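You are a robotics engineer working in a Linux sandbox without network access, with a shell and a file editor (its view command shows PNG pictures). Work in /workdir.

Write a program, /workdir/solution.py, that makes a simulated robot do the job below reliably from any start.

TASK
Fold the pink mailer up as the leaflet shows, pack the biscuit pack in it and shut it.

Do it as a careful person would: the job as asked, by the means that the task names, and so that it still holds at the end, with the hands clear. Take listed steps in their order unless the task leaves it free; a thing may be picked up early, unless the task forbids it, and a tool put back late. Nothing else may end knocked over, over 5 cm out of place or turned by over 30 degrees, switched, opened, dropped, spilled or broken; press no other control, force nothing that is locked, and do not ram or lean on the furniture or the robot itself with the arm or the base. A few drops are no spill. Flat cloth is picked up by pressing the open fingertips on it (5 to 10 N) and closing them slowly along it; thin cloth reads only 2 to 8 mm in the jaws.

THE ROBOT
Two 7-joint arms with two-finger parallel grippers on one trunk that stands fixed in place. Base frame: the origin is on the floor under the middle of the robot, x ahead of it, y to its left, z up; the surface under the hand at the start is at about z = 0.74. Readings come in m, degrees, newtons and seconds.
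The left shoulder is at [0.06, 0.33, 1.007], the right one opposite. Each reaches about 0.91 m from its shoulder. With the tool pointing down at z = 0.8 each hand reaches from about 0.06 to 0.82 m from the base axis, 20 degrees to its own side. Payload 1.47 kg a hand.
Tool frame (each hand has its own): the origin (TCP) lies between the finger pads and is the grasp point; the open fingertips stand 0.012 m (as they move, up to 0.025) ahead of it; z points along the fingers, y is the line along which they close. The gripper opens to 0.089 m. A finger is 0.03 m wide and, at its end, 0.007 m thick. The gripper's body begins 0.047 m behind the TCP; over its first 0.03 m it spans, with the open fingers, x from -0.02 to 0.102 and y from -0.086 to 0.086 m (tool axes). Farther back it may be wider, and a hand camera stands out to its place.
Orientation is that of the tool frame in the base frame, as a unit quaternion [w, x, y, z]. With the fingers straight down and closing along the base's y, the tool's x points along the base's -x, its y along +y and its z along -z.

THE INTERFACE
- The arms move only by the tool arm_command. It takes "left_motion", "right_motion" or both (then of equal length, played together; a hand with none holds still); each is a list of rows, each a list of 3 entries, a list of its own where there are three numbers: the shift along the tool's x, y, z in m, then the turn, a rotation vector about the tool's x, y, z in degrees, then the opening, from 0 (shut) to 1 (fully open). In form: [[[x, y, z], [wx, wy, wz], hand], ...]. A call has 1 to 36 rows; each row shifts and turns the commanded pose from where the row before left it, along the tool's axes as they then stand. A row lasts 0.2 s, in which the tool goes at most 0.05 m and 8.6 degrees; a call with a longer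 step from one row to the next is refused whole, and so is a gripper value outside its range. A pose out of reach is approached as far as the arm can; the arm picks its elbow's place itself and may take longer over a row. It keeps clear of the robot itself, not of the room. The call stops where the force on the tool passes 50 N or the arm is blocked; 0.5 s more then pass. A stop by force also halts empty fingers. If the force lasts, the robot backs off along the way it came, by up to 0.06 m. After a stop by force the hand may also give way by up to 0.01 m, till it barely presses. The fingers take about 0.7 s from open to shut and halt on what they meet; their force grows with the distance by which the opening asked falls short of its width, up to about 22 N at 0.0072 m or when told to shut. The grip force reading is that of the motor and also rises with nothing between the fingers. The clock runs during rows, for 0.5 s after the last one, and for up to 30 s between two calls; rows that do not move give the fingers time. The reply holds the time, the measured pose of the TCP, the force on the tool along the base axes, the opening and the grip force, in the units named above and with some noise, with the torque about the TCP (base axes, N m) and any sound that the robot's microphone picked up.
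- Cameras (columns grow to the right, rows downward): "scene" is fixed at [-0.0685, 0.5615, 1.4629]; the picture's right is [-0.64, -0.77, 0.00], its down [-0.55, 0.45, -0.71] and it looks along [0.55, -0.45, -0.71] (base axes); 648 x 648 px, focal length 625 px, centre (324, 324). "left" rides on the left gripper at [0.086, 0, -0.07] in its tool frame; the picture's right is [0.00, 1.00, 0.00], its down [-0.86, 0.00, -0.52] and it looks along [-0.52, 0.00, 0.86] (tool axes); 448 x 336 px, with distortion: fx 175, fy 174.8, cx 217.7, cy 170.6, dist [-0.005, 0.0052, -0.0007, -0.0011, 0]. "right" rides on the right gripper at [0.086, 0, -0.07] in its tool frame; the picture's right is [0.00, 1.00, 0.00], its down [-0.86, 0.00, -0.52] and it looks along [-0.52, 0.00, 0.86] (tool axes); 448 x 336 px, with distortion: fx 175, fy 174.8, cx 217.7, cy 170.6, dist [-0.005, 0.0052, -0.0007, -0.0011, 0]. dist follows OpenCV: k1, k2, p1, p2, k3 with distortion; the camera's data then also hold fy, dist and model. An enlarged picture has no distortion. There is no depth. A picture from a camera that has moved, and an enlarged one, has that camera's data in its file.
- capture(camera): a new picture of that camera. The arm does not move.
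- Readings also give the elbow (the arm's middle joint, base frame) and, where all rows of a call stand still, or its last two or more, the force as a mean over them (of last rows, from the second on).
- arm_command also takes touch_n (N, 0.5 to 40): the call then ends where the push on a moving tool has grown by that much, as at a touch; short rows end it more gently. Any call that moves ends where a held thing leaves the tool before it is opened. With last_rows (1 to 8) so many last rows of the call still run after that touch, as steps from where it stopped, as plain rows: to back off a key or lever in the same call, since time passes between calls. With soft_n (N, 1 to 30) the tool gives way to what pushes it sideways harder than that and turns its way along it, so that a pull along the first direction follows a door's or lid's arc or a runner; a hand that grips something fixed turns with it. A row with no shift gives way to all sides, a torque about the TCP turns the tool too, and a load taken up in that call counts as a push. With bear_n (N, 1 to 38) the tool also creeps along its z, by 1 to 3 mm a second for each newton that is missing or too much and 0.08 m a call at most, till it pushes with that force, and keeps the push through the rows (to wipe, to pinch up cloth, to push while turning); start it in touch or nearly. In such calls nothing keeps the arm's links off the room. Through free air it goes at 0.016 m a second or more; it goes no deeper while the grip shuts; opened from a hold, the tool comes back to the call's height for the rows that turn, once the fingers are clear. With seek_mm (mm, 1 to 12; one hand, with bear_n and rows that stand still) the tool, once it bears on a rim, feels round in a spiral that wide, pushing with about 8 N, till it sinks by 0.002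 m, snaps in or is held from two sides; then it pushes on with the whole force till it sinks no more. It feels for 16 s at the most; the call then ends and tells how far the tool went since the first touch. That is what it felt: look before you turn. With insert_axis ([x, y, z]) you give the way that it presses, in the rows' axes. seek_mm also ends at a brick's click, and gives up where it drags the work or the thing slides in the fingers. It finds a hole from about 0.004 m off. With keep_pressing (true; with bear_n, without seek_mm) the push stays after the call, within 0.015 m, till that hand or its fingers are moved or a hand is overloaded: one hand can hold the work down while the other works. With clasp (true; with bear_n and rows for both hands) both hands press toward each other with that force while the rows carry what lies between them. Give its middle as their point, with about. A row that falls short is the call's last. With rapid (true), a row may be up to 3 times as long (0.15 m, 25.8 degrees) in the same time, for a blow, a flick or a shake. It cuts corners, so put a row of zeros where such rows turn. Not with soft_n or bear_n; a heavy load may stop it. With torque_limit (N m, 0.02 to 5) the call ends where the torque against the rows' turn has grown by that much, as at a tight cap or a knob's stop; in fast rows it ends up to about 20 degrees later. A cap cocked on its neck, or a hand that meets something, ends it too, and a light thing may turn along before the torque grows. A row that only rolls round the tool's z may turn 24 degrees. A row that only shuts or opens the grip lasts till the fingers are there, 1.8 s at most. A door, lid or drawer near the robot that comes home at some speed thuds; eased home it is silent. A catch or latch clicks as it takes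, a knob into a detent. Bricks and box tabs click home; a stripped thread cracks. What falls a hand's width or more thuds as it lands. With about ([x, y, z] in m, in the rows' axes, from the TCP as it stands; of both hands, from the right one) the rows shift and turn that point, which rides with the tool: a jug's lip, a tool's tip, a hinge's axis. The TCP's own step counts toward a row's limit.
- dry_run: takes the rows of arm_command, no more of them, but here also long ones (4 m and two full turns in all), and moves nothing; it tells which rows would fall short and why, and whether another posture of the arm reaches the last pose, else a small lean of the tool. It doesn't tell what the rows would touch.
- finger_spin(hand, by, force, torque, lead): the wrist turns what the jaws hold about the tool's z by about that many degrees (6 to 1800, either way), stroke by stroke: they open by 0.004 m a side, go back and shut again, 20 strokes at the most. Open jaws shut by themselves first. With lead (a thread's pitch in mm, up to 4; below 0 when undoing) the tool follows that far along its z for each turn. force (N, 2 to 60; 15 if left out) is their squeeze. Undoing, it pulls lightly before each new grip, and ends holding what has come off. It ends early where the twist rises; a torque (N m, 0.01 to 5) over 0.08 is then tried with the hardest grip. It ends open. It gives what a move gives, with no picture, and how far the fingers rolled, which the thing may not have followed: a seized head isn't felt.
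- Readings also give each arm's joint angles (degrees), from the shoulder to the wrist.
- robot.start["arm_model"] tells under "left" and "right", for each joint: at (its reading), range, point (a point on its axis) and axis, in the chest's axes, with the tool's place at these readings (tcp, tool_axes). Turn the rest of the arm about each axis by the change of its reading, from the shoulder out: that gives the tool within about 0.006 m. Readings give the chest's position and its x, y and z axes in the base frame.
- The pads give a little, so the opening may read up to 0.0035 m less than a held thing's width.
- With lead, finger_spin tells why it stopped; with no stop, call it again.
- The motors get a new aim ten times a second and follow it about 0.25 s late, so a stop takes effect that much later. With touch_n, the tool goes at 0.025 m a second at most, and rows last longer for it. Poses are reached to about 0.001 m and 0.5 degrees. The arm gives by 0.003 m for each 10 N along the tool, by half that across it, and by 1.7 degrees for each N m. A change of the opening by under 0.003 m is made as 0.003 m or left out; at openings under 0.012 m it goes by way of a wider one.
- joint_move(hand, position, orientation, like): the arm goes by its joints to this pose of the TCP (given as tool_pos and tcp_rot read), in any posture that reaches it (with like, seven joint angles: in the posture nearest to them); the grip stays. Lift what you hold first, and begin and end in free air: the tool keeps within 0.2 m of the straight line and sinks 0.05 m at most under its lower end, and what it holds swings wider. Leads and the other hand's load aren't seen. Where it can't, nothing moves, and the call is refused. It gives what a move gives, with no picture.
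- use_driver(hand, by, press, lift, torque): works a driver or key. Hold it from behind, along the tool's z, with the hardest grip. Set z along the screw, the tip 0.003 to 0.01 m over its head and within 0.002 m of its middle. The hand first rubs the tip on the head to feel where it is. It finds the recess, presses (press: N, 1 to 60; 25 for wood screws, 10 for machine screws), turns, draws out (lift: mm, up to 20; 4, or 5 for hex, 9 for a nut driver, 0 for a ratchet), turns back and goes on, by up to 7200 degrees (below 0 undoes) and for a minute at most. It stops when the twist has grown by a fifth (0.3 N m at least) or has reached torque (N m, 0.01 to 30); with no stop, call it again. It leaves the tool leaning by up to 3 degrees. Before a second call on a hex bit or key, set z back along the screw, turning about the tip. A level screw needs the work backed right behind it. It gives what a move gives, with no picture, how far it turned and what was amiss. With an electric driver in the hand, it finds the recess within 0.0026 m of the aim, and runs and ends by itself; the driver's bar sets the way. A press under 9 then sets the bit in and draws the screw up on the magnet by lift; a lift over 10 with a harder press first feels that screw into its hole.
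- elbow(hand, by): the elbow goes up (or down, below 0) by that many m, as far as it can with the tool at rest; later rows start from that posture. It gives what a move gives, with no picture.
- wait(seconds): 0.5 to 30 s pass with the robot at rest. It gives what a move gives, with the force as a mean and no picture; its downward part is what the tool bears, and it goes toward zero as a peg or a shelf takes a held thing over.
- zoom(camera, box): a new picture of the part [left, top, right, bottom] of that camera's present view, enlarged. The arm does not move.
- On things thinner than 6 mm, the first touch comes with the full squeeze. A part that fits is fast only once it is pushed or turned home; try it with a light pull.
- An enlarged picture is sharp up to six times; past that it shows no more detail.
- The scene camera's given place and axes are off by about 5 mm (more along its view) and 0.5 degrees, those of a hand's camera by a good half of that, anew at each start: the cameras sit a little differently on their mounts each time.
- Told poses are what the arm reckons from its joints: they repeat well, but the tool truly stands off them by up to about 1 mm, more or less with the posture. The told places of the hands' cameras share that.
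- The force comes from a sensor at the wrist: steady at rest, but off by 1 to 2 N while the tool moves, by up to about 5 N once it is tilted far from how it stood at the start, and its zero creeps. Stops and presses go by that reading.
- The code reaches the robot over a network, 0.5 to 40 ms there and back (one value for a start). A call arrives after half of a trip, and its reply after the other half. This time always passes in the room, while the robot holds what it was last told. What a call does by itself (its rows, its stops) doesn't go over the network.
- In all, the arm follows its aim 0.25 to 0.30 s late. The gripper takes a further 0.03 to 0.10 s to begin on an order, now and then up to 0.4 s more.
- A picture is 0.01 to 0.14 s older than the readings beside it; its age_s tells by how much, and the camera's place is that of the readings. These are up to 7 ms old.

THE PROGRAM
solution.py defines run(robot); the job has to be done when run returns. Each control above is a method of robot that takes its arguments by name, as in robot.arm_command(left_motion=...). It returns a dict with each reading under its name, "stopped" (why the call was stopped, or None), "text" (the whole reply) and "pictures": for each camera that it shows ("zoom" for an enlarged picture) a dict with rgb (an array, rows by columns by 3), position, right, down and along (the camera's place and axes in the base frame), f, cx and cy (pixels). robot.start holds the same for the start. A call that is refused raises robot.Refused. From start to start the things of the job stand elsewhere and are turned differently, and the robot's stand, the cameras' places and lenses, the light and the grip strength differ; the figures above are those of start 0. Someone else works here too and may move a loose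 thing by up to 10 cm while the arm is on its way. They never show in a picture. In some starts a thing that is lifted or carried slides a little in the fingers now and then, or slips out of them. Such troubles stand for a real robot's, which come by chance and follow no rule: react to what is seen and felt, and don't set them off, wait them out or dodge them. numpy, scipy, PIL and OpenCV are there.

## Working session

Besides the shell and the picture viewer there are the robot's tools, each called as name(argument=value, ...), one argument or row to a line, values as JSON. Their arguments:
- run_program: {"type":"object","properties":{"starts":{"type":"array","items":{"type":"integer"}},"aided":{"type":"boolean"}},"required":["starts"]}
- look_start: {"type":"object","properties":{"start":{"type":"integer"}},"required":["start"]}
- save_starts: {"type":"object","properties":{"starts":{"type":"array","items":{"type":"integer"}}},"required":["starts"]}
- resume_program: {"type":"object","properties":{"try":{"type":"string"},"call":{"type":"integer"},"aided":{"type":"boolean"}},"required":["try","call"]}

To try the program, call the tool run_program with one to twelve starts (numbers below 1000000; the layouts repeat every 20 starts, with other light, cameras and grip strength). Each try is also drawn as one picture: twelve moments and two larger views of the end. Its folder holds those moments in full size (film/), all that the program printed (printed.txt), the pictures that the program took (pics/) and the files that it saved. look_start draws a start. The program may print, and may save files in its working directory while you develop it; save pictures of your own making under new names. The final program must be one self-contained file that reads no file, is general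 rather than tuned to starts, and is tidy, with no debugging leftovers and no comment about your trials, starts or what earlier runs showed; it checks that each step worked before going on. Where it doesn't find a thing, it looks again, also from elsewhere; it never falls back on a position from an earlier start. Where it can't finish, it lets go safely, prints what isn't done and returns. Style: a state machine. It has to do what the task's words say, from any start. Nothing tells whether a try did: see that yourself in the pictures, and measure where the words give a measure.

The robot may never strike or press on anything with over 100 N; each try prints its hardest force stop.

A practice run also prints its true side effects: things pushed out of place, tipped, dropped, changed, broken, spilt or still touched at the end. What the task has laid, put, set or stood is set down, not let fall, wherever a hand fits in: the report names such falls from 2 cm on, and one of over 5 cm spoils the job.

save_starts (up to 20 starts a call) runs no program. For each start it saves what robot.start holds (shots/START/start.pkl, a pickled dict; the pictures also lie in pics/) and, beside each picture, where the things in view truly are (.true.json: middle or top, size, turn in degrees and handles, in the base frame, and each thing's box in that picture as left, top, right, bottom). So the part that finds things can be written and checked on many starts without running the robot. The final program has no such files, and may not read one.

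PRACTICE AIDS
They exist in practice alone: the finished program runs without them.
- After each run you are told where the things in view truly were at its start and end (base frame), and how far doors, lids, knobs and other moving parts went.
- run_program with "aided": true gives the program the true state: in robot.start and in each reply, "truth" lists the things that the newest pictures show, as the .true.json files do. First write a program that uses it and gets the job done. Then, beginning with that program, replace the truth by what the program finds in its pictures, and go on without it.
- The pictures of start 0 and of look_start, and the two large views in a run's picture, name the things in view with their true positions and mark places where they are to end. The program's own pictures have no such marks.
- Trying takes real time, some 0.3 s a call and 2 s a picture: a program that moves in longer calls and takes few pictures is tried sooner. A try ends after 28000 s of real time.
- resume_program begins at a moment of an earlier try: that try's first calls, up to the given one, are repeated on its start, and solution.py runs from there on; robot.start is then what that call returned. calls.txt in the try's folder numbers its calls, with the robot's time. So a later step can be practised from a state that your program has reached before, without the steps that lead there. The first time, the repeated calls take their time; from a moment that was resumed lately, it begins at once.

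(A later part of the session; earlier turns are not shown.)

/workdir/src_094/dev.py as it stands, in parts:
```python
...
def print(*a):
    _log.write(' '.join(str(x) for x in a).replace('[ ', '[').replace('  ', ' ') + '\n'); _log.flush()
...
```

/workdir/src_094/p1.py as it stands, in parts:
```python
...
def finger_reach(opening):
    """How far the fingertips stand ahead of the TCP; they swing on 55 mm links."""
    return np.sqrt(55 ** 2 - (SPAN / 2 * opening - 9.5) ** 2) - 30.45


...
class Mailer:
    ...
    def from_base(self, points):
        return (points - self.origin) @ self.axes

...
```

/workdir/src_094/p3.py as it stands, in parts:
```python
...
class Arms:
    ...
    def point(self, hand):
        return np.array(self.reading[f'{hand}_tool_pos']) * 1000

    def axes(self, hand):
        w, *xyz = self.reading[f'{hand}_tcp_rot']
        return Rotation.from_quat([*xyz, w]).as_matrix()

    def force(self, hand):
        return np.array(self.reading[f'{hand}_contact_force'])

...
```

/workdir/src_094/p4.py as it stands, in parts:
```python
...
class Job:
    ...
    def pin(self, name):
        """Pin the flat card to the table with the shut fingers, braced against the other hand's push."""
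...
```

run_program(
  starts=[226,228,229,232,213,214],
)

```text
start 226: the program ran to its end; ended at 783 s after 391 calls; force stops 0; side effects: none; picture: runs/094_start226/film.png
truly, at the start (base frame, m): pink mailer middle [0.301, 0.161, 0.741], turned -91.0 degrees; biscuit pack middle [0.439, -0.167, 0.75], turned 147.0 degrees; pink mailer inside top [0.305, 0.161, 0.743], turned -91.0 degrees; pink mailer left back ear middle [0.381, 0.272, 0.741], turned to 0.0 degrees (shut 90.0, open 0.0); pink mailer left lid wing middle [0.46, 0.259, 0.741], turned to 0.0 degrees (shut 90.0, open 0.0); pink mailer back wall middle [0.38, 0.159, 0.741], turned to -0.0 degrees (shut 90.0, open 0.0); pink mailer left outer wall middle [0.303, 0.281, 0.741], turned to -0.0 degrees (shut 90.0, open 0.0); pink mailer lid middle [0.457, 0.158, 0.741], turned to -0.0 degrees (shut 90.0, open 0.0); pink mailer left wall top middle [0.304, 0.311, 0.741], turned to 0.0 degrees (shut 90.0, open 0.0); pink mailer left inner wall middle [0.305, 0.34, 0.741], turned to 0.0 degrees (shut 90.0, open 0.0); pink mailer right inner wall middle [0.297, -0.018, 0.741], turned to 0.0 degrees (shut 90.0, open 0.0); pink mailer tuck flap middle [0.531, 0.156, 0.741], turned to -0.0 degrees (shut 90.0, open 0.0); pink mailer right wall top middle [0.297, 0.011, 0.741], turned to 0.0 degrees (shut 90.0, open 0.0); pink mailer right back ear middle [0.376, 0.047, 0.741], turned to 0.0 degrees (shut 90.0, open 0.0); pink mailer left front ear middle [0.226, 0.275, 0.741], turned to -0.0 degrees (shut 90.0, open 0.0); pink mailer right outer wall middle [0.298, 0.041, 0.741], turned to -0.0 degrees (shut 90.0, open 0.0)
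truly, at the end (base frame, m): pink mailer middle [0.384, 0.207, 0.741], turned -119.0 degrees; biscuit pack middle [0.384, 0.21, 0.753], turned 61.0 degrees; pink mailer inside top [0.388, 0.205, 0.743], turned -119.0 degrees; pink mailer left wall top middle [0.427, 0.286, 0.795], turned to 81.1 degrees (shut 90.0, open 0.0); pink mailer left front ear middle [0.401, 0.3, 0.767], turned to 89.4 degrees (shut 90.0, open 0.0); pink mailer left outer wall middle [0.429, 0.289, 0.768], turned to 89.5 degrees (shut 90.0, open 0.0); pink mailer left inner wall middle [0.426, 0.283, 0.77], turned to 98.0 degrees (shut 90.0, open 0.0); pink mailer left lid wing middle [0.424, 0.278, 0.773], turned to 93.0 degrees (shut 90.0, open 0.0); pink mailer left back ear middle [0.453, 0.272, 0.766], turned to 89.5 degrees (shut 90.0, open 0.0); pink mailer lid middle [0.384, 0.207, 0.792], turned to 91.5 degrees (shut 90.0, open 0.0); pink mailer front wall middle [0.338, 0.232, 0.768], turned to 89.3 degrees (shut 90.0, open 0.0); pink mailer tuck flap middle [0.34, 0.231, 0.767], turned to 88.0 degrees (shut 90.0, open 0.0); pink mailer right wall top middle [0.341, 0.128, 0.795], turned to 81.0 degrees (shut 90.0, open 0.0); pink mailer right back ear middle [0.366, 0.114, 0.766], turned to 89.5 degrees (shut 90.0, open 0.0); pink mailer back wall middle [0.43, 0.182, 0.768], turned to 91.1 degrees (shut 90.0, open 0.0); pink mailer right outer wall middle [0.339, 0.125, 0.768], turned to 89.5 degrees (shut 90.0, open 0.0)
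truly, parts that move: pink mailer left back ear turns from 90 (shut) to 0 (open) degrees: 0 at the start, -46 to 160 on the way, 89.5 at the end; pink mailer left lid wing turns from 90 (shut) to 0 (open) degrees: 0 at the start, 0 to 160.6 on the way, 93 at the end; pink mailer back wall turns from 90 (shut) to 0 (open) degrees: -0 at the start, -0 to 152.9 on the way, 91.1 at the end; pink mailer left outer wall turns from 90 (shut) to 0 (open) degrees: -0 at the start, -0 to 90.5 on the way, 89.5 at the end; pink mailer lid turns from 90 (shut) to 0 (open) degrees: -0 at the start, -49.5 to 91.5 on the way, 91.5 at the end; pink mailer left wall top turns from 90 (shut) to 0 (open) degrees: 0 at the start, 0 to 99.3 on the way, 81.1 at the end; pink mailer left inner wall turns from 90 (shut) to 0 (open) degrees: 0 at the start, 0 to 108.8 on the way, 98 at the end; pink mailer right inner wall turns from 90 (shut) to 0 (open) degrees: 0 at the start, 0 to 109.1 on the way, 98.1 at the end
Setback in "pack": the pack is not between the fingers
The mailer is folded, packed and shut.

start 228: the program ran to its end; ended at 705 s after 341 calls; force stops 0; side effects: none; picture: runs/094_start228/film.png
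truly, at the start (base frame, m): pink mailer middle [0.312, 0.044, 0.741], turned -94.0 degrees; biscuit pack middle [0.453, -0.262, 0.75], turned -165.0 degrees; pink mailer inside top [0.316, 0.044, 0.743], turned -94.0 degrees; pink mailer left lid wing middle [0.475, 0.135, 0.741], turned to 0.0 degrees (shut 90.0, open 0.0); pink mailer left back ear middle [0.397, 0.152, 0.741], turned to 0.0 degrees (shut 90.0, open 0.0); pink mailer lid middle [0.468, 0.034, 0.741], turned to -0.0 degrees (shut 90.0, open 0.0); pink mailer back wall middle [0.391, 0.039, 0.741], turned to -0.0 degrees (shut 90.0, open 0.0); pink mailer left outer wall middle [0.32, 0.164, 0.741], turned to -0.0 degrees (shut 90.0, open 0.0); pink mailer left wall top middle [0.322, 0.194, 0.741], turned to 0.0 degrees (shut 90.0, open 0.0); pink mailer left inner wall middle [0.324, 0.223, 0.741], turned to 0.0 degrees (shut 90.0, open 0.0); pink mailer tuck flap middle [0.541, 0.029, 0.741], turned to -0.0 degrees (shut 90.0, open 0.0); tea towel middle [0.62, -0.477, 0.761], its own corners [[0.642, -0.392, 0.741], [0.565, -0.499, 0.741], [0.573, -0.562, 0.755], [0.71, -0.421, 0.741]], 23% lying open; pink mailer left front ear middle [0.242, 0.162, 0.741], turned to -0.0 degrees (shut 90.0, open 0.0); pink mailer right lid wing middle [0.462, -0.067, 0.741], turned to 0.0 degrees (shut 90.0, open 0.0); pink mailer right inner wall middle [0.3, -0.134, 0.741], turned to 0.0 degrees (shut 90.0, open 0.0); pink mailer right back ear middle [0.382, -0.073, 0.741], turned to 0.0 degrees (shut 90.0, open 0.0)
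truly, at the end (base frame, m): pink mailer middle [0.386, 0.206, 0.741], turned -116.0 degrees; biscuit pack middle [0.383, 0.209, 0.753], turned -117.0 degrees; pink mailer inside top [0.39, 0.204, 0.743], turned -116.0 degrees; pink mailer left wall top middle [0.427, 0.287, 0.795], turned to 81.2 degrees (shut 90.0, open 0.0); pink mailer left front ear middle [0.4, 0.3, 0.767], turned to 89.4 degrees (shut 90.0, open 0.0); pink mailer left outer wall middle [0.428, 0.29, 0.768], turned to 89.5 degrees (shut 90.0, open 0.0); pink mailer left inner wall middle [0.425, 0.283, 0.77], turned to 97.9 degrees (shut 90.0, open 0.0); pink mailer left lid wing middle [0.423, 0.278, 0.773], turned to 92.4 degrees (shut 90.0, open 0.0); pink mailer left back ear middle [0.453, 0.274, 0.766], turned to 89.5 degrees (shut 90.0, open 0.0); pink mailer lid middle [0.387, 0.206, 0.792], turned to 91.5 degrees (shut 90.0, open 0.0); pink mailer front wall middle [0.339, 0.229, 0.768], turned to 89.3 degrees (shut 90.0, open 0.0); pink mailer tuck flap middle [0.342, 0.228, 0.767], turned to 88.0 degrees (shut 90.0, open 0.0); pink mailer right wall top middle [0.346, 0.125, 0.795], turned to 80.8 degrees (shut 90.0, open 0.0); pink mailer right back ear middle [0.373, 0.112, 0.766], turned to 89.5 degrees (shut 90.0, open 0.0); pink mailer back wall middle [0.433, 0.183, 0.768], turned to 91.1 degrees (shut 90.0, open 0.0); pink mailer right outer wall middle [0.345, 0.122, 0.768], turned to 89.5 degrees (shut 90.0, open 0.0)
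truly, parts that move: pink mailer left lid wing turns from 90 (shut) to 0 (open) degrees: 0 at the start, 0 to 159.5 on the way, 92.4 at the end; pink mailer left back ear turns from 90 (shut) to 0 (open) degrees: 0 at the start, -42.6 to 161 on the way, 89.5 at the end; pink mailer lid turns from 90 (shut) to 0 (open) degrees: -0 at the start, -48.8 to 91.5 on the way, 91.5 at the end; pink mailer back wall turns from 90 (shut) to 0 (open) degrees: -0 at the start, -0 to 152 on the way, 91.1 at the end; pink mailer left outer wall turns from 90 (shut) to 0 (open) degrees: -0 at the start, -0 to 90.5 on the way, 89.5 at the end; pink mailer left wall top turns from 90 (shut) to 0 (open) degrees: 0 at the start, 0 to 99.1 on the way, 81.2 at the end; pink mailer left inner wall turns from 90 (shut) to 0 (open) degrees: 0 at the start, 0 to 110.6 on the way, 97.9 at the end; pink mailer tuck flap turns from 90 (shut) to 0 (open) degrees: -0 at the start, -0 to 98.2 on the way, 88 at the end
The mailer is folded, packed and shut.

start 229: the program ran to its end; ended at 790 s after 396 calls; force stops 1, the hardest at 50 N; side effects: none; picture: runs/094_start229/film.png
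truly, at the start (base frame, m): pink mailer middle [0.309, 0.113, 0.741], turned -87.0 degrees; biscuit pack middle [0.44, -0.208, 0.75], turned -22.0 degrees; pink mailer inside top [0.313, 0.114, 0.743], turned -87.0 degrees; pink mailer left lid wing middle [0.461, 0.222, 0.741], turned to 0.0 degrees (shut 90.0, open 0.0); pink mailer left back ear middle [0.381, 0.23, 0.741], turned to 0.0 degrees (shut 90.0, open 0.0); pink mailer lid middle [0.466, 0.121, 0.741], turned to -0.0 degrees (shut 90.0, open 0.0); pink mailer tuck flap middle [0.539, 0.125, 0.741], turned to -0.0 degrees (shut 90.0, open 0.0); pink mailer back wall middle [0.388, 0.117, 0.741], turned to -0.0 degrees (shut 90.0, open 0.0); pink mailer left outer wall middle [0.303, 0.233, 0.741], turned to -0.0 degrees (shut 90.0, open 0.0); pink mailer left wall top middle [0.302, 0.263, 0.741], turned to 0.0 degrees (shut 90.0, open 0.0); pink mailer left inner wall middle [0.3, 0.292, 0.741], turned to 0.0 degrees (shut 90.0, open 0.0); pink mailer right lid wing middle [0.472, 0.02, 0.741], turned to 0.0 degrees (shut 90.0, open 0.0); pink mailer right inner wall middle [0.319, -0.066, 0.741], turned to 0.0 degrees (shut 90.0, open 0.0); pink mailer right back ear middle [0.393, 0.005, 0.741], turned to 0.0 degrees (shut 90.0, open 0.0); pink mailer right wall top middle [0.317, -0.036, 0.741], turned to 0.0 degrees (shut 90.0, open 0.0); pink mailer right outer wall middle [0.316, -0.006, 0.741], turned to -0.0 degrees (shut 90.0, open 0.0)
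truly, at the end (base frame, m): pink mailer middle [0.385, 0.207, 0.741], turned -118.0 degrees; pink mailer inside top [0.388, 0.205, 0.743], turned -118.0 degrees; pink mailer left wall top middle [0.427, 0.287, 0.795], turned to 81.0 degrees (shut 90.0, open 0.0); pink mailer left front ear middle [0.401, 0.301, 0.767], turned to 89.4 degrees (shut 90.0, open 0.0); pink mailer left outer wall middle [0.429, 0.29, 0.768], turned to 89.5 degrees (shut 90.0, open 0.0); pink mailer left inner wall middle [0.425, 0.283, 0.77], turned to 98.1 degrees (shut 90.0, open 0.0); pink mailer left lid wing middle [0.423, 0.278, 0.773], turned to 93.2 degrees (shut 90.0, open 0.0); pink mailer left back ear middle [0.453, 0.273, 0.766], turned to 89.5 degrees (shut 90.0, open 0.0); pink mailer lid middle [0.385, 0.207, 0.792], turned to 91.5 degrees (shut 90.0, open 0.0); pink mailer front wall middle [0.338, 0.232, 0.768], turned to 89.3 degrees (shut 90.0, open 0.0); pink mailer tuck flap middle [0.341, 0.231, 0.767], turned to 88.0 degrees (shut 90.0, open 0.0); pink mailer right wall top middle [0.342, 0.128, 0.795], turned to 81.8 degrees (shut 90.0, open 0.0); pink mailer right back ear middle [0.368, 0.114, 0.766], turned to 89.5 degrees (shut 90.0, open 0.0); pink mailer back wall middle [0.431, 0.183, 0.768], turned to 91.1 degrees (shut 90.0, open 0.0); pink mailer right outer wall middle [0.341, 0.125, 0.768], turned to 89.5 degrees (shut 90.0, open 0.0); pink mailer right inner wall middle [0.344, 0.131, 0.769], turned to 97.3 degrees (shut 90.0, open 0.0)
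truly, parts that move: pink mailer left lid wing turns from 90 (shut) to 0 (open) degrees: 0 at the start, 0 to 160.8 on the way, 93.2 at the end; pink mailer left back ear turns from 90 (shut) to 0 (open) degrees: 0 at the start, -40.3 to 159.8 on the way, 89.5 at the end; pink mailer lid turns from 90 (shut) to 0 (open) degrees: -0 at the start, -49 to 91.5 on the way, 91.5 at the end; pink mailer tuck flap turns from 90 (shut) to 0 (open) degrees: -0 at the start, -0 to 98.3 on the way, 88 at the end; pink mailer back wall turns from 90 (shut) to 0 (open) degrees: -0 at the start, -0 to 151.4 on the way, 91.1 at the end; pink mailer left outer wall turns from 90 (shut) to 0 (open) degrees: -0 at the start, -0 to 90.5 on the way, 89.5 at the end; pink mailer left wall top turns from 90 (shut) to 0 (open) degrees: 0 at the start, 0 to 99.2 on the way, 81 at the end; pink mailer left inner wall turns from 90 (shut) to 0 (open) degrees: 0 at the start, 0 to 108.3 on the way, 98.1 at the end
Setback in "crease front": stopped in row 3 (left hand): the force on the tool passed its limit at 50 N (the readings are from after the stop); the commanded pose is now the measured one
The mailer is folded, packed and shut.

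start 232: the program ran to its end; ended at 692 s after 339 calls; force stops 0; side effects: none; picture: runs/094_start232/film.png
truly, at the start (base frame, m): pink mailer middle [0.32, 0.181, 0.741], turned -101.0 degrees; biscuit pack middle [0.486, -0.204, 0.75], turned -151.0 degrees; pink mailer inside top [0.324, 0.18, 0.743], turned -101.0 degrees; pink mailer left inner wall middle [0.356, 0.356, 0.741], turned to 0.0 degrees (shut 90.0, open 0.0); pink mailer left back ear middle [0.419, 0.275, 0.741], turned to 0.0 degrees (shut 90.0, open 0.0); pink mailer left wall top middle [0.35, 0.327, 0.741], turned to 0.0 degrees (shut 90.0, open 0.0); pink mailer left lid wing middle [0.495, 0.248, 0.741], turned to 0.0 degrees (shut 90.0, open 0.0); pink mailer left outer wall middle [0.344, 0.298, 0.741], turned to -0.0 degrees (shut 90.0, open 0.0); pink mailer left front ear middle [0.267, 0.306, 0.741], turned to -0.0 degrees (shut 90.0, open 0.0); pink mailer right lid wing middle [0.454, 0.05, 0.741], turned to 0.0 degrees (shut 90.0, open 0.0); pink mailer right back ear middle [0.374, 0.055, 0.741], turned to 0.0 degrees (shut 90.0, open 0.0); pink mailer back wall middle [0.398, 0.165, 0.741], turned to -0.0 degrees (shut 90.0, open 0.0); pink mailer right inner wall middle [0.285, 0.005, 0.741], turned to 0.0 degrees (shut 90.0, open 0.0); pink mailer lid middle [0.474, 0.149, 0.741], turned to -0.0 degrees (shut 90.0, open 0.0); pink mailer right wall top middle [0.291, 0.034, 0.741], turned to 0.0 degrees (shut 90.0, open 0.0); pink mailer tuck flap middle [0.546, 0.135, 0.741], turned to -0.0 degrees (shut 90.0, open 0.0)
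truly, at the end (base frame, m): pink mailer middle [0.385, 0.207, 0.741], turned -117.0 degrees; pink mailer inside top [0.389, 0.206, 0.743], turned -117.0 degrees; pink mailer left wall top middle [0.426, 0.288, 0.795], turned to 80.9 degrees (shut 90.0, open 0.0); pink mailer left front ear middle [0.4, 0.301, 0.767], turned to 89.5 degrees (shut 90.0, open 0.0); pink mailer left outer wall middle [0.428, 0.291, 0.768], turned to 89.5 degrees (shut 90.0, open 0.0); pink mailer left inner wall middle [0.425, 0.284, 0.77], turned to 98.3 degrees (shut 90.0, open 0.0); pink mailer left lid wing middle [0.423, 0.279, 0.773], turned to 93.5 degrees (shut 90.0, open 0.0); pink mailer left back ear middle [0.452, 0.274, 0.766], turned to 89.5 degrees (shut 90.0, open 0.0); pink mailer lid middle [0.386, 0.207, 0.792], turned to 91.5 degrees (shut 90.0, open 0.0); pink mailer front wall middle [0.338, 0.231, 0.768], turned to 89.3 degrees (shut 90.0, open 0.0); pink mailer tuck flap middle [0.341, 0.23, 0.767], turned to 88.0 degrees (shut 90.0, open 0.0); pink mailer right wall top middle [0.344, 0.127, 0.795], turned to 81.0 degrees (shut 90.0, open 0.0); pink mailer right back ear middle [0.37, 0.114, 0.766], turned to 89.5 degrees (shut 90.0, open 0.0); pink mailer back wall middle [0.431, 0.184, 0.768], turned to 91.1 degrees (shut 90.0, open 0.0); pink mailer right outer wall middle [0.342, 0.124, 0.768], turned to 89.5 degrees (shut 90.0, open 0.0); pink mailer right inner wall middle [0.346, 0.13, 0.77], turned to 98.2 degrees (shut 90.0, open 0.0)
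truly, parts that move: pink mailer left inner wall turns from 90 (shut) to 0 (open) degrees: 0 at the start, 0 to 108.9 on the way, 98.3 at the end; pink mailer left back ear turns from 90 (shut) to 0 (open) degrees: 0 at the start, -41.3 to 160.8 on the way, 89.5 at the end; pink mailer left wall top turns from 90 (shut) to 0 (open) degrees: 0 at the start, 0 to 99.2 on the way, 80.9 at the end; pink mailer left lid wing turns from 90 (shut) to 0 (open) degrees: 0 at the start, 0 to 161.2 on the way, 93.5 at the end; pink mailer left outer wall turns from 90 (shut) to 0 (open) degrees: -0 at the start, -0 to 90.5 on the way, 89.5 at the end; pink mailer left front ear turns from 90 (shut) to 0 (open) degrees: -0 at the start, -24.9 to 160.5 on the way, 89.5 at the end; pink mailer right lid wing turns from 90 (shut) to 0 (open) degrees: 0 at the start, 0 to 160.7 on the way, 93.3 at the end; pink mailer right back ear turns from 90 (shut) to 0 (open) degrees: 0 at the start, -41.3 to 163.9 on the way, 89.5 at the end
The mailer is folded, packed and shut.

start 213: the program ran to its end; ended at 660 s after 307 calls; force stops 0; side effects: none; picture: runs/094_start213/film.png
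truly, at the start (base frame, m): pink mailer middle [0.332, 0.212, 0.741], turned -93.0 degrees; biscuit pack middle [0.444, -0.201, 0.75], turned 76.0 degrees; pink mailer inside top [0.336, 0.211, 0.743], turned -93.0 degrees; pink mailer left back ear middle [0.416, 0.32, 0.741], turned to 0.0 degrees (shut 90.0, open 0.0); pink mailer left inner wall middle [0.342, 0.39, 0.741], turned to 0.0 degrees (shut 90.0, open 0.0); pink mailer left wall top middle [0.341, 0.361, 0.741], turned to 0.0 degrees (shut 90.0, open 0.0); pink mailer left lid wing middle [0.495, 0.304, 0.741], turned to 0.0 degrees (shut 90.0, open 0.0); pink mailer left outer wall middle [0.339, 0.331, 0.741], turned to -0.0 degrees (shut 90.0, open 0.0); pink mailer right inner wall middle [0.322, 0.033, 0.741], turned to 0.0 degrees (shut 90.0, open 0.0); pink mailer right wall top middle [0.324, 0.062, 0.741], turned to 0.0 degrees (shut 90.0, open 0.0); pink mailer left front ear middle [0.261, 0.328, 0.741], turned to -0.0 degrees (shut 90.0, open 0.0); pink mailer right back ear middle [0.404, 0.095, 0.741], turned to 0.0 degrees (shut 90.0, open 0.0); pink mailer back wall middle [0.411, 0.207, 0.741], turned to -0.0 degrees (shut 90.0, open 0.0); pink mailer right outer wall middle [0.326, 0.092, 0.741], turned to -0.0 degrees (shut 90.0, open 0.0); pink mailer lid middle [0.489, 0.203, 0.741], turned to -0.0 degrees (shut 90.0, open 0.0); pink mailer right lid wing middle [0.484, 0.102, 0.741], turned to 0.0 degrees (shut 90.0, open 0.0)
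truly, at the end (base frame, m): pink mailer middle [0.384, 0.206, 0.741], turned -118.0 degrees; pink mailer inside top [0.388, 0.204, 0.743], turned -118.0 degrees; pink mailer left wall top middle [0.427, 0.286, 0.795], turned to 80.9 degrees (shut 90.0, open 0.0); pink mailer left front ear middle [0.4, 0.3, 0.767], turned to 89.4 degrees (shut 90.0, open 0.0); pink mailer left outer wall middle [0.428, 0.289, 0.768], turned to 89.5 degrees (shut 90.0, open 0.0); pink mailer left inner wall middle [0.425, 0.283, 0.77], turned to 98.3 degrees (shut 90.0, open 0.0); pink mailer left lid wing middle [0.423, 0.278, 0.773], turned to 92.7 degrees (shut 90.0, open 0.0); pink mailer left back ear middle [0.452, 0.272, 0.766], turned to 89.5 degrees (shut 90.0, open 0.0); pink mailer lid middle [0.385, 0.206, 0.792], turned to 91.5 degrees (shut 90.0, open 0.0); pink mailer front wall middle [0.338, 0.231, 0.768], turned to 89.3 degrees (shut 90.0, open 0.0); pink mailer tuck flap middle [0.34, 0.229, 0.767], turned to 88.0 degrees (shut 90.0, open 0.0); pink mailer right wall top middle [0.342, 0.126, 0.795], turned to 81.1 degrees (shut 90.0, open 0.0); pink mailer right back ear middle [0.368, 0.113, 0.766], turned to 89.5 degrees (shut 90.0, open 0.0); pink mailer back wall middle [0.43, 0.182, 0.768], turned to 91.1 degrees (shut 90.0, open 0.0); pink mailer right outer wall middle [0.341, 0.123, 0.768], turned to 89.5 degrees (shut 90.0, open 0.0); pink mailer right inner wall middle [0.344, 0.13, 0.77], turned to 98.0 degrees (shut 90.0, open 0.0)
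truly, parts that move: pink mailer left back ear turns from 90 (shut) to 0 (open) degrees: 0 at the start, -46.6 to 162 on the way, 89.5 at the end; pink mailer left inner wall turns from 90 (shut) to 0 (open) degrees: 0 at the start, 0 to 108.4 on the way, 98.3 at the end; pink mailer left wall top turns from 90 (shut) to 0 (open) degrees: 0 at the start, 0 to 99.1 on the way, 80.9 at the end; pink mailer left lid wing turns from 90 (shut) to 0 (open) degrees: 0 at the start, 0 to 160 on the way, 92.7 at the end; pink mailer left outer wall turns from 90 (shut) to 0 (open) degrees: -0 at the start, -0 to 90.5 on the way, 89.5 at the end; pink mailer right inner wall turns from 90 (shut) to 0 (open) degrees: 0 at the start, 0 to 107.6 on the way, 98 at the end; pink mailer right wall top turns from 90 (shut) to 0 (open) degrees: 0 at the start, 0 to 98.5 on the way, 81.1 at the end; pink mailer left front ear turns from 90 (shut) to 0 (open) degrees: -0 at the start, -25.2 to 162.2 on the way, 89.4 at the end
The mailer is folded, packed and shut.

start 214: the program ran to its end; ended at 695 s after 341 calls; force stops 0; side effects: none; picture: runs/094_start214/film.png
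truly, at the start (base frame, m): pink mailer middle [0.334, 0.113, 0.741], turned -81.0 degrees; biscuit pack middle [0.511, -0.135, 0.75], turned -90.0 degrees; pink mailer inside top [0.338, 0.114, 0.743], turned -81.0 degrees; pink mailer left lid wing middle [0.474, 0.237, 0.741], turned to 0.0 degrees (shut 90.0, open 0.0); pink mailer left back ear middle [0.393, 0.236, 0.741], turned to 0.0 degrees (shut 90.0, open 0.0); pink mailer lid middle [0.489, 0.137, 0.741], turned to -0.0 degrees (shut 90.0, open 0.0); pink mailer left wall top middle [0.311, 0.261, 0.741], turned to 0.0 degrees (shut 90.0, open 0.0); pink mailer left inner wall middle [0.307, 0.29, 0.741], turned to 0.0 degrees (shut 90.0, open 0.0); pink mailer left outer wall middle [0.316, 0.232, 0.741], turned to -0.0 degrees (shut 90.0, open 0.0); pink mailer tuck flap middle [0.562, 0.149, 0.741], turned to -0.0 degrees (shut 90.0, open 0.0); pink mailer right inner wall middle [0.362, -0.064, 0.741], turned to 0.0 degrees (shut 90.0, open 0.0); pink mailer back wall middle [0.412, 0.125, 0.741], turned to -0.0 degrees (shut 90.0, open 0.0); pink mailer right wall top middle [0.357, -0.035, 0.741], turned to 0.0 degrees (shut 90.0, open 0.0); pink mailer right outer wall middle [0.353, -0.006, 0.741], turned to -0.0 degrees (shut 90.0, open 0.0); pink mailer right back ear middle [0.428, 0.014, 0.741], turned to 0.0 degrees (shut 90.0, open 0.0); pink mailer right front ear middle [0.275, -0.01, 0.741], turned to -0.0 degrees (shut 90.0, open 0.0)
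truly, at the end (base frame, m): pink mailer middle [0.389, 0.204, 0.741], turned -113.0 degrees; biscuit pack middle [0.385, 0.206, 0.753], turned -115.0 degrees; pink mailer inside top [0.392, 0.202, 0.743], turned -113.0 degrees; pink mailer left wall top middle [0.424, 0.287, 0.795], turned to 80.8 degrees (shut 90.0, open 0.0); pink mailer left front ear middle [0.397, 0.298, 0.767], turned to 89.4 degrees (shut 90.0, open 0.0); pink mailer left outer wall middle [0.425, 0.29, 0.768], turned to 89.5 degrees (shut 90.0, open 0.0); pink mailer left inner wall middle [0.423, 0.283, 0.77], turned to 98.3 degrees (shut 90.0, open 0.0); pink mailer left lid wing middle [0.421, 0.277, 0.773], turned to 94.8 degrees (shut 90.0, open 0.0); pink mailer left back ear middle [0.451, 0.275, 0.766], turned to 89.5 degrees (shut 90.0, open 0.0); pink mailer lid middle [0.389, 0.204, 0.792], turned to 91.5 degrees (shut 90.0, open 0.0); pink mailer front wall middle [0.34, 0.225, 0.768], turned to 89.3 degrees (shut 90.0, open 0.0); pink mailer tuck flap middle [0.343, 0.223, 0.767], turned to 88.0 degrees (shut 90.0, open 0.0); pink mailer right wall top middle [0.353, 0.121, 0.795], turned to 80.7 degrees (shut 90.0, open 0.0); pink mailer right back ear middle [0.38, 0.109, 0.766], turned to 89.5 degrees (shut 90.0, open 0.0); pink mailer back wall middle [0.436, 0.183, 0.768], turned to 91.1 degrees (shut 90.0, open 0.0); pink mailer right outer wall middle [0.352, 0.118, 0.768], turned to 89.5 degrees (shut 90.0, open 0.0)
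truly, parts that move: pink mailer left lid wing turns from 90 (shut) to 0 (open) degrees: 0 at the start, 0 to 163.6 on the way, 94.8 at the end; pink mailer left back ear turns from 90 (shut) to 0 (open) degrees: 0 at the start, -41.9 to 161.9 on the way, 89.5 at the end; pink mailer lid turns from 90 (shut) to 0 (open) degrees: -0 at the start, -48.7 to 91.5 on the way, 91.5 at the end; pink mailer left wall top turns from 90 (shut) to 0 (open) degrees: 0 at the start, 0 to 99.2 on the way, 80.8 at the end; pink mailer left inner wall turns from 90 (shut) to 0 (open) degrees: 0 at the start, 0 to 109.2 on the way, 98.3 at the end; pink mailer left outer wall turns from 90 (shut) to 0 (open) degrees: -0 at the start, -0 to 90.5 on the way, 89.5 at the end; pink mailer tuck flap turns from 90 (shut) to 0 (open) degrees: -0 at the start, -0 to 98.1 on the way, 88 at the end; pink mailer right inner wall turns from 90 (shut) to 0 (open) degrees: 0 at the start, 0 to 109.4 on the way, 98.4 at the end
The mailer is folded, packed and shut.
```

```bash
cd /workdir; ls runs/094_start229 | head; grep -n -i -B14 -A6 'limit' runs/094_start229/calls.txt | cut -c1-260 | head -60; head -5 runs/094_start229/calls.txt | cut -c1-300
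```

```text
calls.txt
film
film.png
pics
printed.txt
solution.py
1 0.0 s zoom
2 0.1 s zoom
3 0.1 s zoom
4 8.8 s joint_move
5 10.2 s arm_command
```

View /workdir/runs/094_start229/film.png

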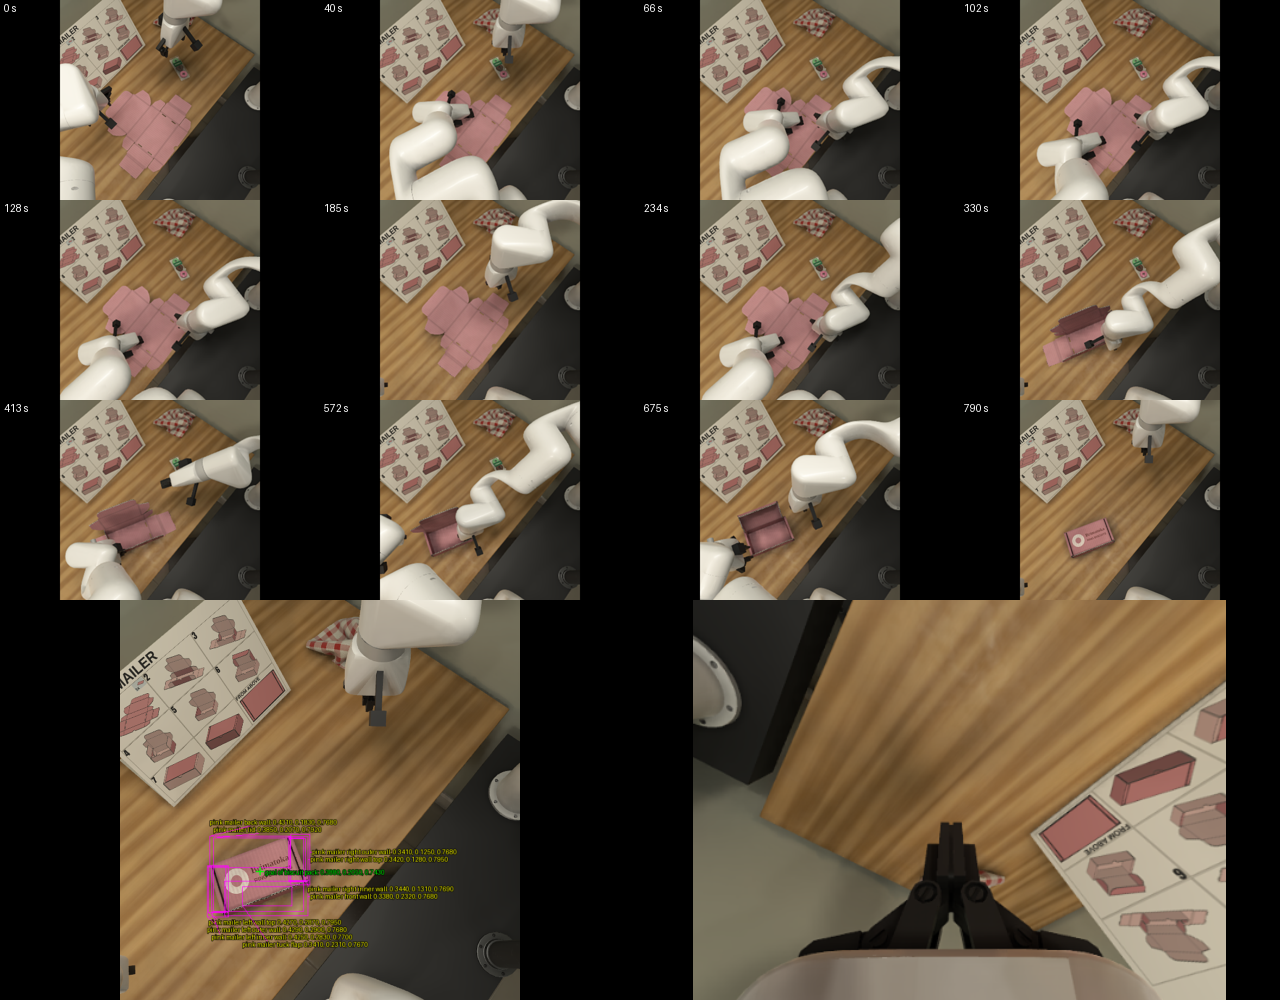

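```bash
cd /workdir && export OMP_NUM_THREADS=1 && sed -n 50,100p runs/094_start229/calls.txt | tr '\n' ';' ; cat > h8.py <<'E'
def HOOK(job):
    arms = job.arms; pl = arms.play; pin = job.pin
    def play(tracks, **k):
        stop = pl(tracks, **k)
        if ON[0]:
            m = job.mailer
            for h in tracks:
                g = arms.goal[h]
                print('    ', job.robot.n, h[0], len(tracks[h]), 'goal', m.from_base(g.point + g.axes[:, 2] * finger_reach(0)), 'tip', m.from_base(arms.point(h) + arms.axes(h)[:, 2] * finger_reach(0)), m.axes.T @ arms.force(h), np.round(arms.reading[h + '_joint angles']).astype(int))
        return stop
    def p(name):
        ON[0] = 1; print('  pin', name)
        try: return pin(name)
        finally: ON[0] = 0
    arms.play = play; job.pin = p
ON = [0]
E
./B "$(cat h8.py)" 'STOP_AT=lambda s,j: s[0]=="fold_front"'
```

```text
50 75.2 s zoom;51 75.2 s zoom;52 78.0 s arm_command;53 79.2 s arm_command;54 80.4 s arm_command;55 81.1 s arm_command;56 82.3 s arm_command;57 85.0 s arm_command;58 89.0 s arm_command;59 90.2 s arm_command;60 91.7 s arm_command;61 93.4 s arm_command;62 95.6 s arm_command;63 97.6 s arm_command;64 99.1 s arm_command;65 99.1 s zoom;66 99.2 s zoom;67 102.1 s arm_command;68 104.2 s arm_command;69 106.2 s arm_command;70 107.8 s arm_command;71 109.3 s arm_command;72 110.9 s arm_command;73 110.9 s zoom;74 110.9 s zoom;75 113.7 s arm_command;76 114.9 s arm_command;77 116.0 s arm_command;78 117.2 s arm_command;79 118.4 s arm_command;80 119.1 s arm_command;81 120.3 s arm_command;82 122.3 s arm_command;83 124.0 s arm_command;84 126.2 s arm_command;85 128.2 s arm_command;86 129.7 s arm_command;87 131.3 s arm_command;88 132.2 s joint_move;89 133.0 s arm_command;90 133.0 s zoom;91 133.0 s zoom;92 137.1 s arm_command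;93 139.2 s arm_command;94 141.2 s arm_command;95 142.8 s arm_command;96 144.3 s arm_command;97 145.9 s arm_command;98 147.4 s arm_command;99 147.5 s zoom;100 147.5 s zoom;
```

run_program(
  starts=[229],
  aided=true,
)

```text
start 229: the program ran to its end; ended at 216 s after 142 calls; force stops 0; side effects: mailer is still touched; picture: runs/095_start229/film.png
truly, at the start (base frame, m): pink mailer middle [0.309, 0.113, 0.741], turned -87.0 degrees; biscuit pack middle [0.44, -0.208, 0.75], turned -22.0 degrees; pink mailer inside top [0.313, 0.114, 0.743], turned -87.0 degrees; pink mailer left lid wing middle [0.461, 0.222, 0.741], turned to 0.0 degrees (shut 90.0, open 0.0); pink mailer left back ear middle [0.381, 0.23, 0.741], turned to 0.0 degrees (shut 90.0, open 0.0); pink mailer lid middle [0.466, 0.121, 0.741], turned to -0.0 degrees (shut 90.0, open 0.0); pink mailer tuck flap middle [0.539, 0.125, 0.741], turned to -0.0 degrees (shut 90.0, open 0.0); pink mailer back wall middle [0.388, 0.117, 0.741], turned to -0.0 degrees (shut 90.0, open 0.0); pink mailer left outer wall middle [0.303, 0.233, 0.741], turned to -0.0 degrees (shut 90.0, open 0.0); pink mailer left wall top middle [0.302, 0.263, 0.741], turned to 0.0 degrees (shut 90.0, open 0.0); pink mailer left inner wall middle [0.3, 0.292, 0.741], turned to 0.0 degrees (shut 90.0, open 0.0); pink mailer right lid wing middle [0.472, 0.02, 0.741], turned to 0.0 degrees (shut 90.0, open 0.0); pink mailer right inner wall middle [0.319, -0.066, 0.741], turned to 0.0 degrees (shut 90.0, open 0.0); pink mailer right back ear middle [0.393, 0.005, 0.741], turned to 0.0 degrees (shut 90.0, open 0.0); pink mailer right wall top middle [0.317, -0.036, 0.741], turned to 0.0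 degrees (shut 90.0, open 0.0); pink mailer right outer wall middle [0.316, -0.006, 0.741], turned to -0.0 degrees (shut 90.0, open 0.0)
truly, at the end (base frame, m): pink mailer middle [0.316, 0.114, 0.741], turned -87.0 degrees; biscuit pack middle [0.44, -0.208, 0.75], turned -22.0 degrees; pink mailer inside top [0.32, 0.114, 0.743], turned -87.0 degrees; pink mailer left outer wall middle [0.309, 0.234, 0.742], turned to 0.5 degrees (shut 90.0, open 0.0); pink mailer left back ear middle [0.386, 0.231, 0.749], turned to 0.1 degrees (shut 90.0, open 0.0); pink mailer left wall top middle [0.308, 0.264, 0.742], turned to -0.0 degrees (shut 90.0, open 0.0); pink mailer back wall middle [0.394, 0.118, 0.75], turned to 18.4 degrees (shut 90.0, open 0.0); pink mailer left inner wall middle [0.306, 0.293, 0.742], turned to -0.0 degrees (shut 90.0, open 0.0); pink mailer left front ear middle [0.234, 0.222, 0.75], turned to 0.0 degrees (shut 90.0, open 0.0); pink mailer left lid wing middle [0.462, 0.223, 0.774], turned to 0.1 degrees (shut 90.0, open 0.0); pink mailer front wall middle [0.239, 0.11, 0.75], turned to 19.4 degrees (shut 90.0, open 0.0); pink mailer right front ear middle [0.246, -0.003, 0.75], turned to 0.0 degrees (shut 90.0, open 0.0); pink mailer lid middle [0.467, 0.122, 0.774], turned to -0.1 degrees (shut 90.0, open 0.0); pink mailer right outer wall middle [0.323, -0.006, 0.742], turned to 0.6 degrees (shut 90.0, open 0.0); pink mailer right wall top middle [0.324, -0.036, 0.742], turned to -0.0 degrees (shut 90.0, open 0.0); pink mailer right back ear middle [0.398, 0.006, 0.75], turned to 0.6 degrees (shut 90.0, open 0.0)
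truly, parts that move: pink mailer left lid wing turns from 90 (shut) to 0 (open) degrees: 0 at the start, 0 to 0.1 on the way, 0.1 at the end; pink mailer left back ear turns from 90 (shut) to 0 (open) degrees: 0 at the start, 0 to 0.1 on the way, 0.1 at the end; pink mailer lid turns from 90 (shut) to 0 (open) degrees: -0 at the start, -0.1 to 0.2 on the way, -0.1 at the end; pink mailer tuck flap turns from 90 (shut) to 0 (open) degrees: -0 at the start, -0 to -0 on the way, -0 at the end; pink mailer back wall turns from 90 (shut) to 0 (open) degrees: -0 at the start, -0 to 51.1 on the way, 18.4 at the end; pink mailer left outer wall turns from 90 (shut) to 0 (open) degrees: -0 at the start, -0 to 2.6 on the way, 0.5 at the end; pink mailer left wall top turns from 90 (shut) to 0 (open) degrees: 0 at the start, 0 to 0 on the way, -0 at the end; pink mailer left inner wall turns from 90 (shut) to 0 (open) degrees: 0 at the start, 0 to 0 on the way, -0 at the end
```

```bash
cd /workdir && cut -c1-190 runs/095_start229/log.txt; sed -n 100,125p runs/094_start229/calls.txt | tr '\n' ';'
```

```text
 search True 3 309 113 3 e[-1.  0.2 -0.2] 2365/109 
== survey call 3 t=0
 calib 309 113 3 e[0.2 1.4 -0.5] 2365/109 
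== crease_back call 20 t=32
 pin back wall
   22 l 1 goal [105.2 -10.6 118.9] tip [104.9 -10.5 119. ] [0.7 -2.3 -0.6] [15  8 -3 127 41 67 -45]
   23 l 7 goal [72. -58.  8.2] tip [71.9 -57.9  8.5] [0.4 -2.3 -0.5] [15 21  6 132 52 50 -53]
   24 l 7 goal [67.4 -54.1 -5. ] tip [71.8 -57.8  5.8] [-0.7 -3.9 24.2] [15 21  7 132 52 49 -54]
   25 l 5 goal [65.3 -54.7 -5.1] tip [71.8 -57.9  5.8] [2.3 -4. 22.8] [15 21  7 132 53 49 -55]
   26 l 5 goal [64.2 -55.1 -5.8] tip [71.9 -57.9  5.7] [3.9 -4.3 24.5] [15 21  7 132 53 49 -55]
   27 l 5 goal [64. -55.9 -5.8] tip [71.8 -57.8  5.7] [3.4 -1.9 25.1] [15 21  7 132 53 49 -55]
 look 31 309 113 3 e[0.6 0.2 -0.5] 1141/371 F=-0+0 B=0-0
 pin base
   42 l 6 goal [71.7 -56.8 50. ] tip [70.9 -56.8 49. ] [0.8 -2.6 -0.5] [15 14  6 133 49 54 -48]
   43 l 6 goal [16. -56.  8.2] tip [15.1 -56.1  7.8] [0.4 -2.1 -0.8] [16 14  9 142 57 46 -56]
   44 l 7 goal [11.4 -51.3 -5.9] tip [15.1 -56.  5.9] [-2.7 -6.5 28.9] [16 15 10 142 58 46 -58]
   45 l 5 goal [ 8.6 -53.4 -4.9] tip [15.1 -56.1  5.8] [2. -2.7 25.4] [16 15 10 142 59 45 -58]
   46 l 5 goal [ 7.1 -53.5 -5.2] tip [15.1 -56.1  5.7] [2.7 -1.8 25. ] [16 14 10 143 59 45 -58]
   47 l 5 goal [ 5.8 -53.3 -5.7] tip [15.1 -56.1  5.7] [3.8 -2. 26.7] [16 14 10 143 59 45 -58]
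   48 l 5 goal [ 5.3 -53.3 -5.5] tip [15.1 -56.1  5.7] [4.6 -3.8 25.9] [16 14 10 143 59 45 -58]
   49 l 5 goal [ 4.9 -53.9 -5.6] tip [15.1 -56.1  5.7] [5.8 -2.7 25.6] [16 14 10 143 59 45 -58]
 look 51 309 113 3 e[-0.3 0. -0.6] 1214/433 F=0+0 B=0-0
== crease_back call 51 t=80
 pin back wall
   52 l 6 goal [16.9 -55.8 50. ] tip [16.3 -55.7 49.5] [0.7 -1.9 -0.5] [16  7  9 143 54 51 -50]
   53 l 6 goal [72. -58.  8.2] tip [70.9 -58.1  7.6] [1.1 -1.9 -0.5] [14 21  8 132 52 49 -53]
   54 l 7 goal [67.4 -54.  -5. ] tip [71.1 -58.  5.9] [-1.3 -4.6 23.8] [14 21  8 132 52 49 -54]
   55 l 5 goal [64.7 -55.  -5.3] tip [71.1 -58.1  5.8] [3. -3.9 22.4] [14 21  8 133 52 48 -54]
   56 l 5 goal [63.6 -55.6 -6.1] tip [71.1 -58.  5.8] [3.2 -2.5 25. ] [14 21  8 133 52 48 -54]
   57 l 5 goal [62.9 -55.9 -5.9] tip [71.1 -58.  5.8] [3.1 -2.5 24.7] [14 21  8 133 53 48 -54]
   58 l 5 goal [62.1 -56.1 -5.8] tip [71.1 -58.  5.8] [5.5 -3.3 23.7] [14 21  8 133 53 48 -55]
 look 60 308 114 3 e[0.1 -0.5 -0.7] 1142/377 F=0+1 B=0-1
 pin base
   69 l 6 goal [72.7 -58.4 50. ] tip [72. -58.7 49.4] [0. -2.4 -1.3] [14 14  8 133 49 54 -48]
   70 l 6 goal [16. -56.  8.2] tip [15.4 -56.5  7.8] [0.6 -2.1 -0.9] [15 14 10 142 57 46 -56]
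   71 l 7 goal [11.4 -51.3 -5.9] tip [15.5 -56.1  5.7] [-1.1 -5.5 28.5] [15 15 11 142 58 46 -58]
   72 l 5 goal [ 9.1 -53.  -5. ] tip [15.5 -56.1  5.7] [1.3 -3.8 25.3] [15 15 11 142 58 45 -58]
   73 l 5 goal [ 7.2 -53.5 -5.3] tip [15.5 -56.1  5.6] [4.3 -3.4 23.9] [15 14 11 143 58 45 -58]
   74 l 5 goal [ 6.4 -53.7 -6.2] tip [15.5 -56.2  5.6] [4.5 -1.7 26.6] [15 14 11 143 58 45 -58]
 look 76 308 114 3 e[-0.5 -0.3 -0.7] 1237/438 F=0-0 B=0-1
== crease_back call 76 t=119
 pin back wall
   77 l 6 goal [16.6 -56.2 50. ] tip [16.7 -56.6 49.8] [0.9 -2.4 -0.7] [15  7 10 143 53 51 -50]
   78 l 6 goal [72. -58.  8.2] tip [71.8 -58.6  7.6] [1. -2.1 -1.2] [16 21  6 132 52 50 -53]
   79 l 7 goal [67.4 -54.1 -5. ] tip [71.4 -58.5  5.7] [0.8 -5.4 22.4] [15 21  7 132 53 49 -55]
   80 l 5 goal [65.5 -55.2 -5.6] tip [71.3 -58.5  5.7] [2. -3.5 24.7] [15 21  7 132 53 49 -55]
   81 l 5 goal [64.4 -55.8 -5.2] tip [71.4 -58.6  5.6] [4.3 -2.4 21.6] [15 21  7 132 53 49 -55]
 look 83 307 114 3 e[0. -0.3 -0.7] 1137/392 F=0+0 B=0-1
 pin base
   92 l 6 goal [72.5 -58.1 50. ] tip [72. -58.7 49.8] [0.8 -2.3 -0.8] [15 17  6 129 47 55 -48]
   93 l 6 goal [16. -56.  8.2] tip [15.3 -56.6  6.8] [0.9 -2.1 -0.8] [16 16  8 139 55 47 -55]
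   94 l 7 goal [11.3 -51.4 -5.9] tip [15.6 -56.6  5.7] [-0.8 -5.5 27.5] [16 17  9 139 56 47 -57]
   95 l 5 goal [ 8.8 -53.  -5.4] tip [15.5 -56.5  5.6] [2. -2.6 26.8] [16 16  9 140 56 46 -57]
   96 l 5 goal [ 7.3 -53.2 -5.2] tip [15.6 -56.5  5.7] [6.1 -2.6 22.6] [16 16  9 140 57 46 -57]
   97 l 5 goal [ 6.8 -52.9 -6.6] tip [15.5 -56.5  5.6] [5.6 -3.4 27.2] [16 16  9 140 57 46 -57]
 look 101 319 113 3 e[0.4 -0.3 -0.3] 1217/414 F=0-1 B=0-1
== crease_back call 101 t=152
 pin back wall
   102 l 6 goal [21.3 -54.6 50. ] tip [20.8 -54.9 48.9] [0.9 -1.8 -0.8] [16  9  8 140 52 52 -50]
   103 l 6 goal [72. -58.  8.2] tip [71.6 -58.9  7.1] [0.7 -2.4 -0.5] [14 22  7 130 50 50 -52]
   104 l 7 goal [67.3 -54.1 -5. ] tip [71.7 -58.5  5.8] [1. -5.5 21.7] [14 22  8 130 52 50 -54]
   105 l 5 goal [65.5 -54.9 -6.1] tip [71.7 -58.5  5.8] [3.6 -5.2 23. ] [14 22  8 130 52 49 -54]
   106 l 5 goal [64.8 -55.8 -6.6] tip [71.8 -58.5  5.7] [2.3 -2.2 26.1] [14 22  8 130 52 49 -54]
   107 l 5 goal [64.1 -56.  -6. ] tip [71.7 -58.5  5.7] [5.4 -3.7 22.7] [14 22  8 130 52 49 -54]
 look 109 318 113 3 e[0.4 -0.1 -0.3] 1140/372 F=0-1 B=0-1
 pin base
   118 l 6 goal [73. -58.2 50. ] tip [72.8 -58.9 49. ] [1.1 -2.5 -0.5] [14 16  7 131 48 54 -47]
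   119 l 6 goal [16. -56.  8.2] tip [15.3 -56.5  7.2] [1.2 -2.5 -0.6] [15 16 10 140 56 46 -55]
   120 l 7 goal [11.4 -51.4 -5.9] tip [15.5 -56.2  5.8] [-1. -5. 28.] [15 16 10 141 57 46 -57]
   121 l 5 goal [ 8.7 -52.6 -5.3] tip [15.3 -56.2  5.7] [2.8 -3.9 26.5] [15 16 10 141 58 46 -57]
   122 l 5 goal [ 7.4 -53.2 -5.3] tip [15.5 -56.2  5.7] [3.9 -2.9 26. ] [15 16 10 141 58 45 -57]
   123 l 5 goal [ 6.4 -53.3 -5.4] tip [15.3 -56.3  5.7] [4.7 -2. 25.8] [15 16 10 141 58 45 -57]
   124 l 5 goal [ 5.7 -53.  -5.7] tip [15.3 -56.2  5.7] [5.8 -3.6 25.1] [15 15 10 141 58 45 -57]
 look 126 317 114 3 e[-0.6 -0.2 -0.6] 1206/411 F=1-1 B=18-1
== crease_front call 126 t=192
 pin base
 look 128 317 114 3 e[-0.7 -0. -0.6] 1229/405 F=1-1 B=18-1
 pin left of base
   137 l 6 goal [18.3 -57.  50. ] tip [17.3 -57.9 48.7] [1. -2.4 -1.2] [15  8 10 142 53 51 -49]
   138 l 8 goal [20. 64.  8.1] tip [19.4 62.5 7. ] [0.5 -2.3 -1.1] [ 6  7  1 151 53 48 -62]
   139 l 7 goal [14. 67.3 -6.5] tip [19.5 63.2 5.2] [-0.7 -8.3 34.8] [ 5  8  1 152 54 48 -64]
   140 l 5 goal [15. 64.1 -3.6] tip [19.4 63.1 5.3] [-0.4 -1.7 27. ] [ 5  8  1 152 54 48 -63]
 look 142 316 114 3 e[-0.4 -0.1 -0.4] 1262/504 F=19-1 B=18-1
== fold_front call 142 t=216
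end t=216 316 114 3 t0 B=18 F=19
100 147.5 s zoom;101 150.3 s arm_command;102 151.5 s arm_command;103 152.2 s arm_command;104 153.4 s arm_command;105 156.7 s arm_command;106 157.7 s arm_command;107 160.2 s arm_command;108 162.8 s joint_move;109 163.9 s arm_command;110 166.9 s arm_command;111 168.7 s arm_command;112 172.7 s joint_move;113 173.5 s arm_command;114 173.5 s zoom;115 173.5 s zoom;116 173.6 s zoom;117 178.3 s joint_move;118 179.0 s arm_command;119 180.5 s joint_move;120 181.3 s arm_command;121 181.3 s zoom;122 181.3 s zoom;123 185.0 s joint_move;124 185.7 s arm_command;125 187.2 s joint_move;
```

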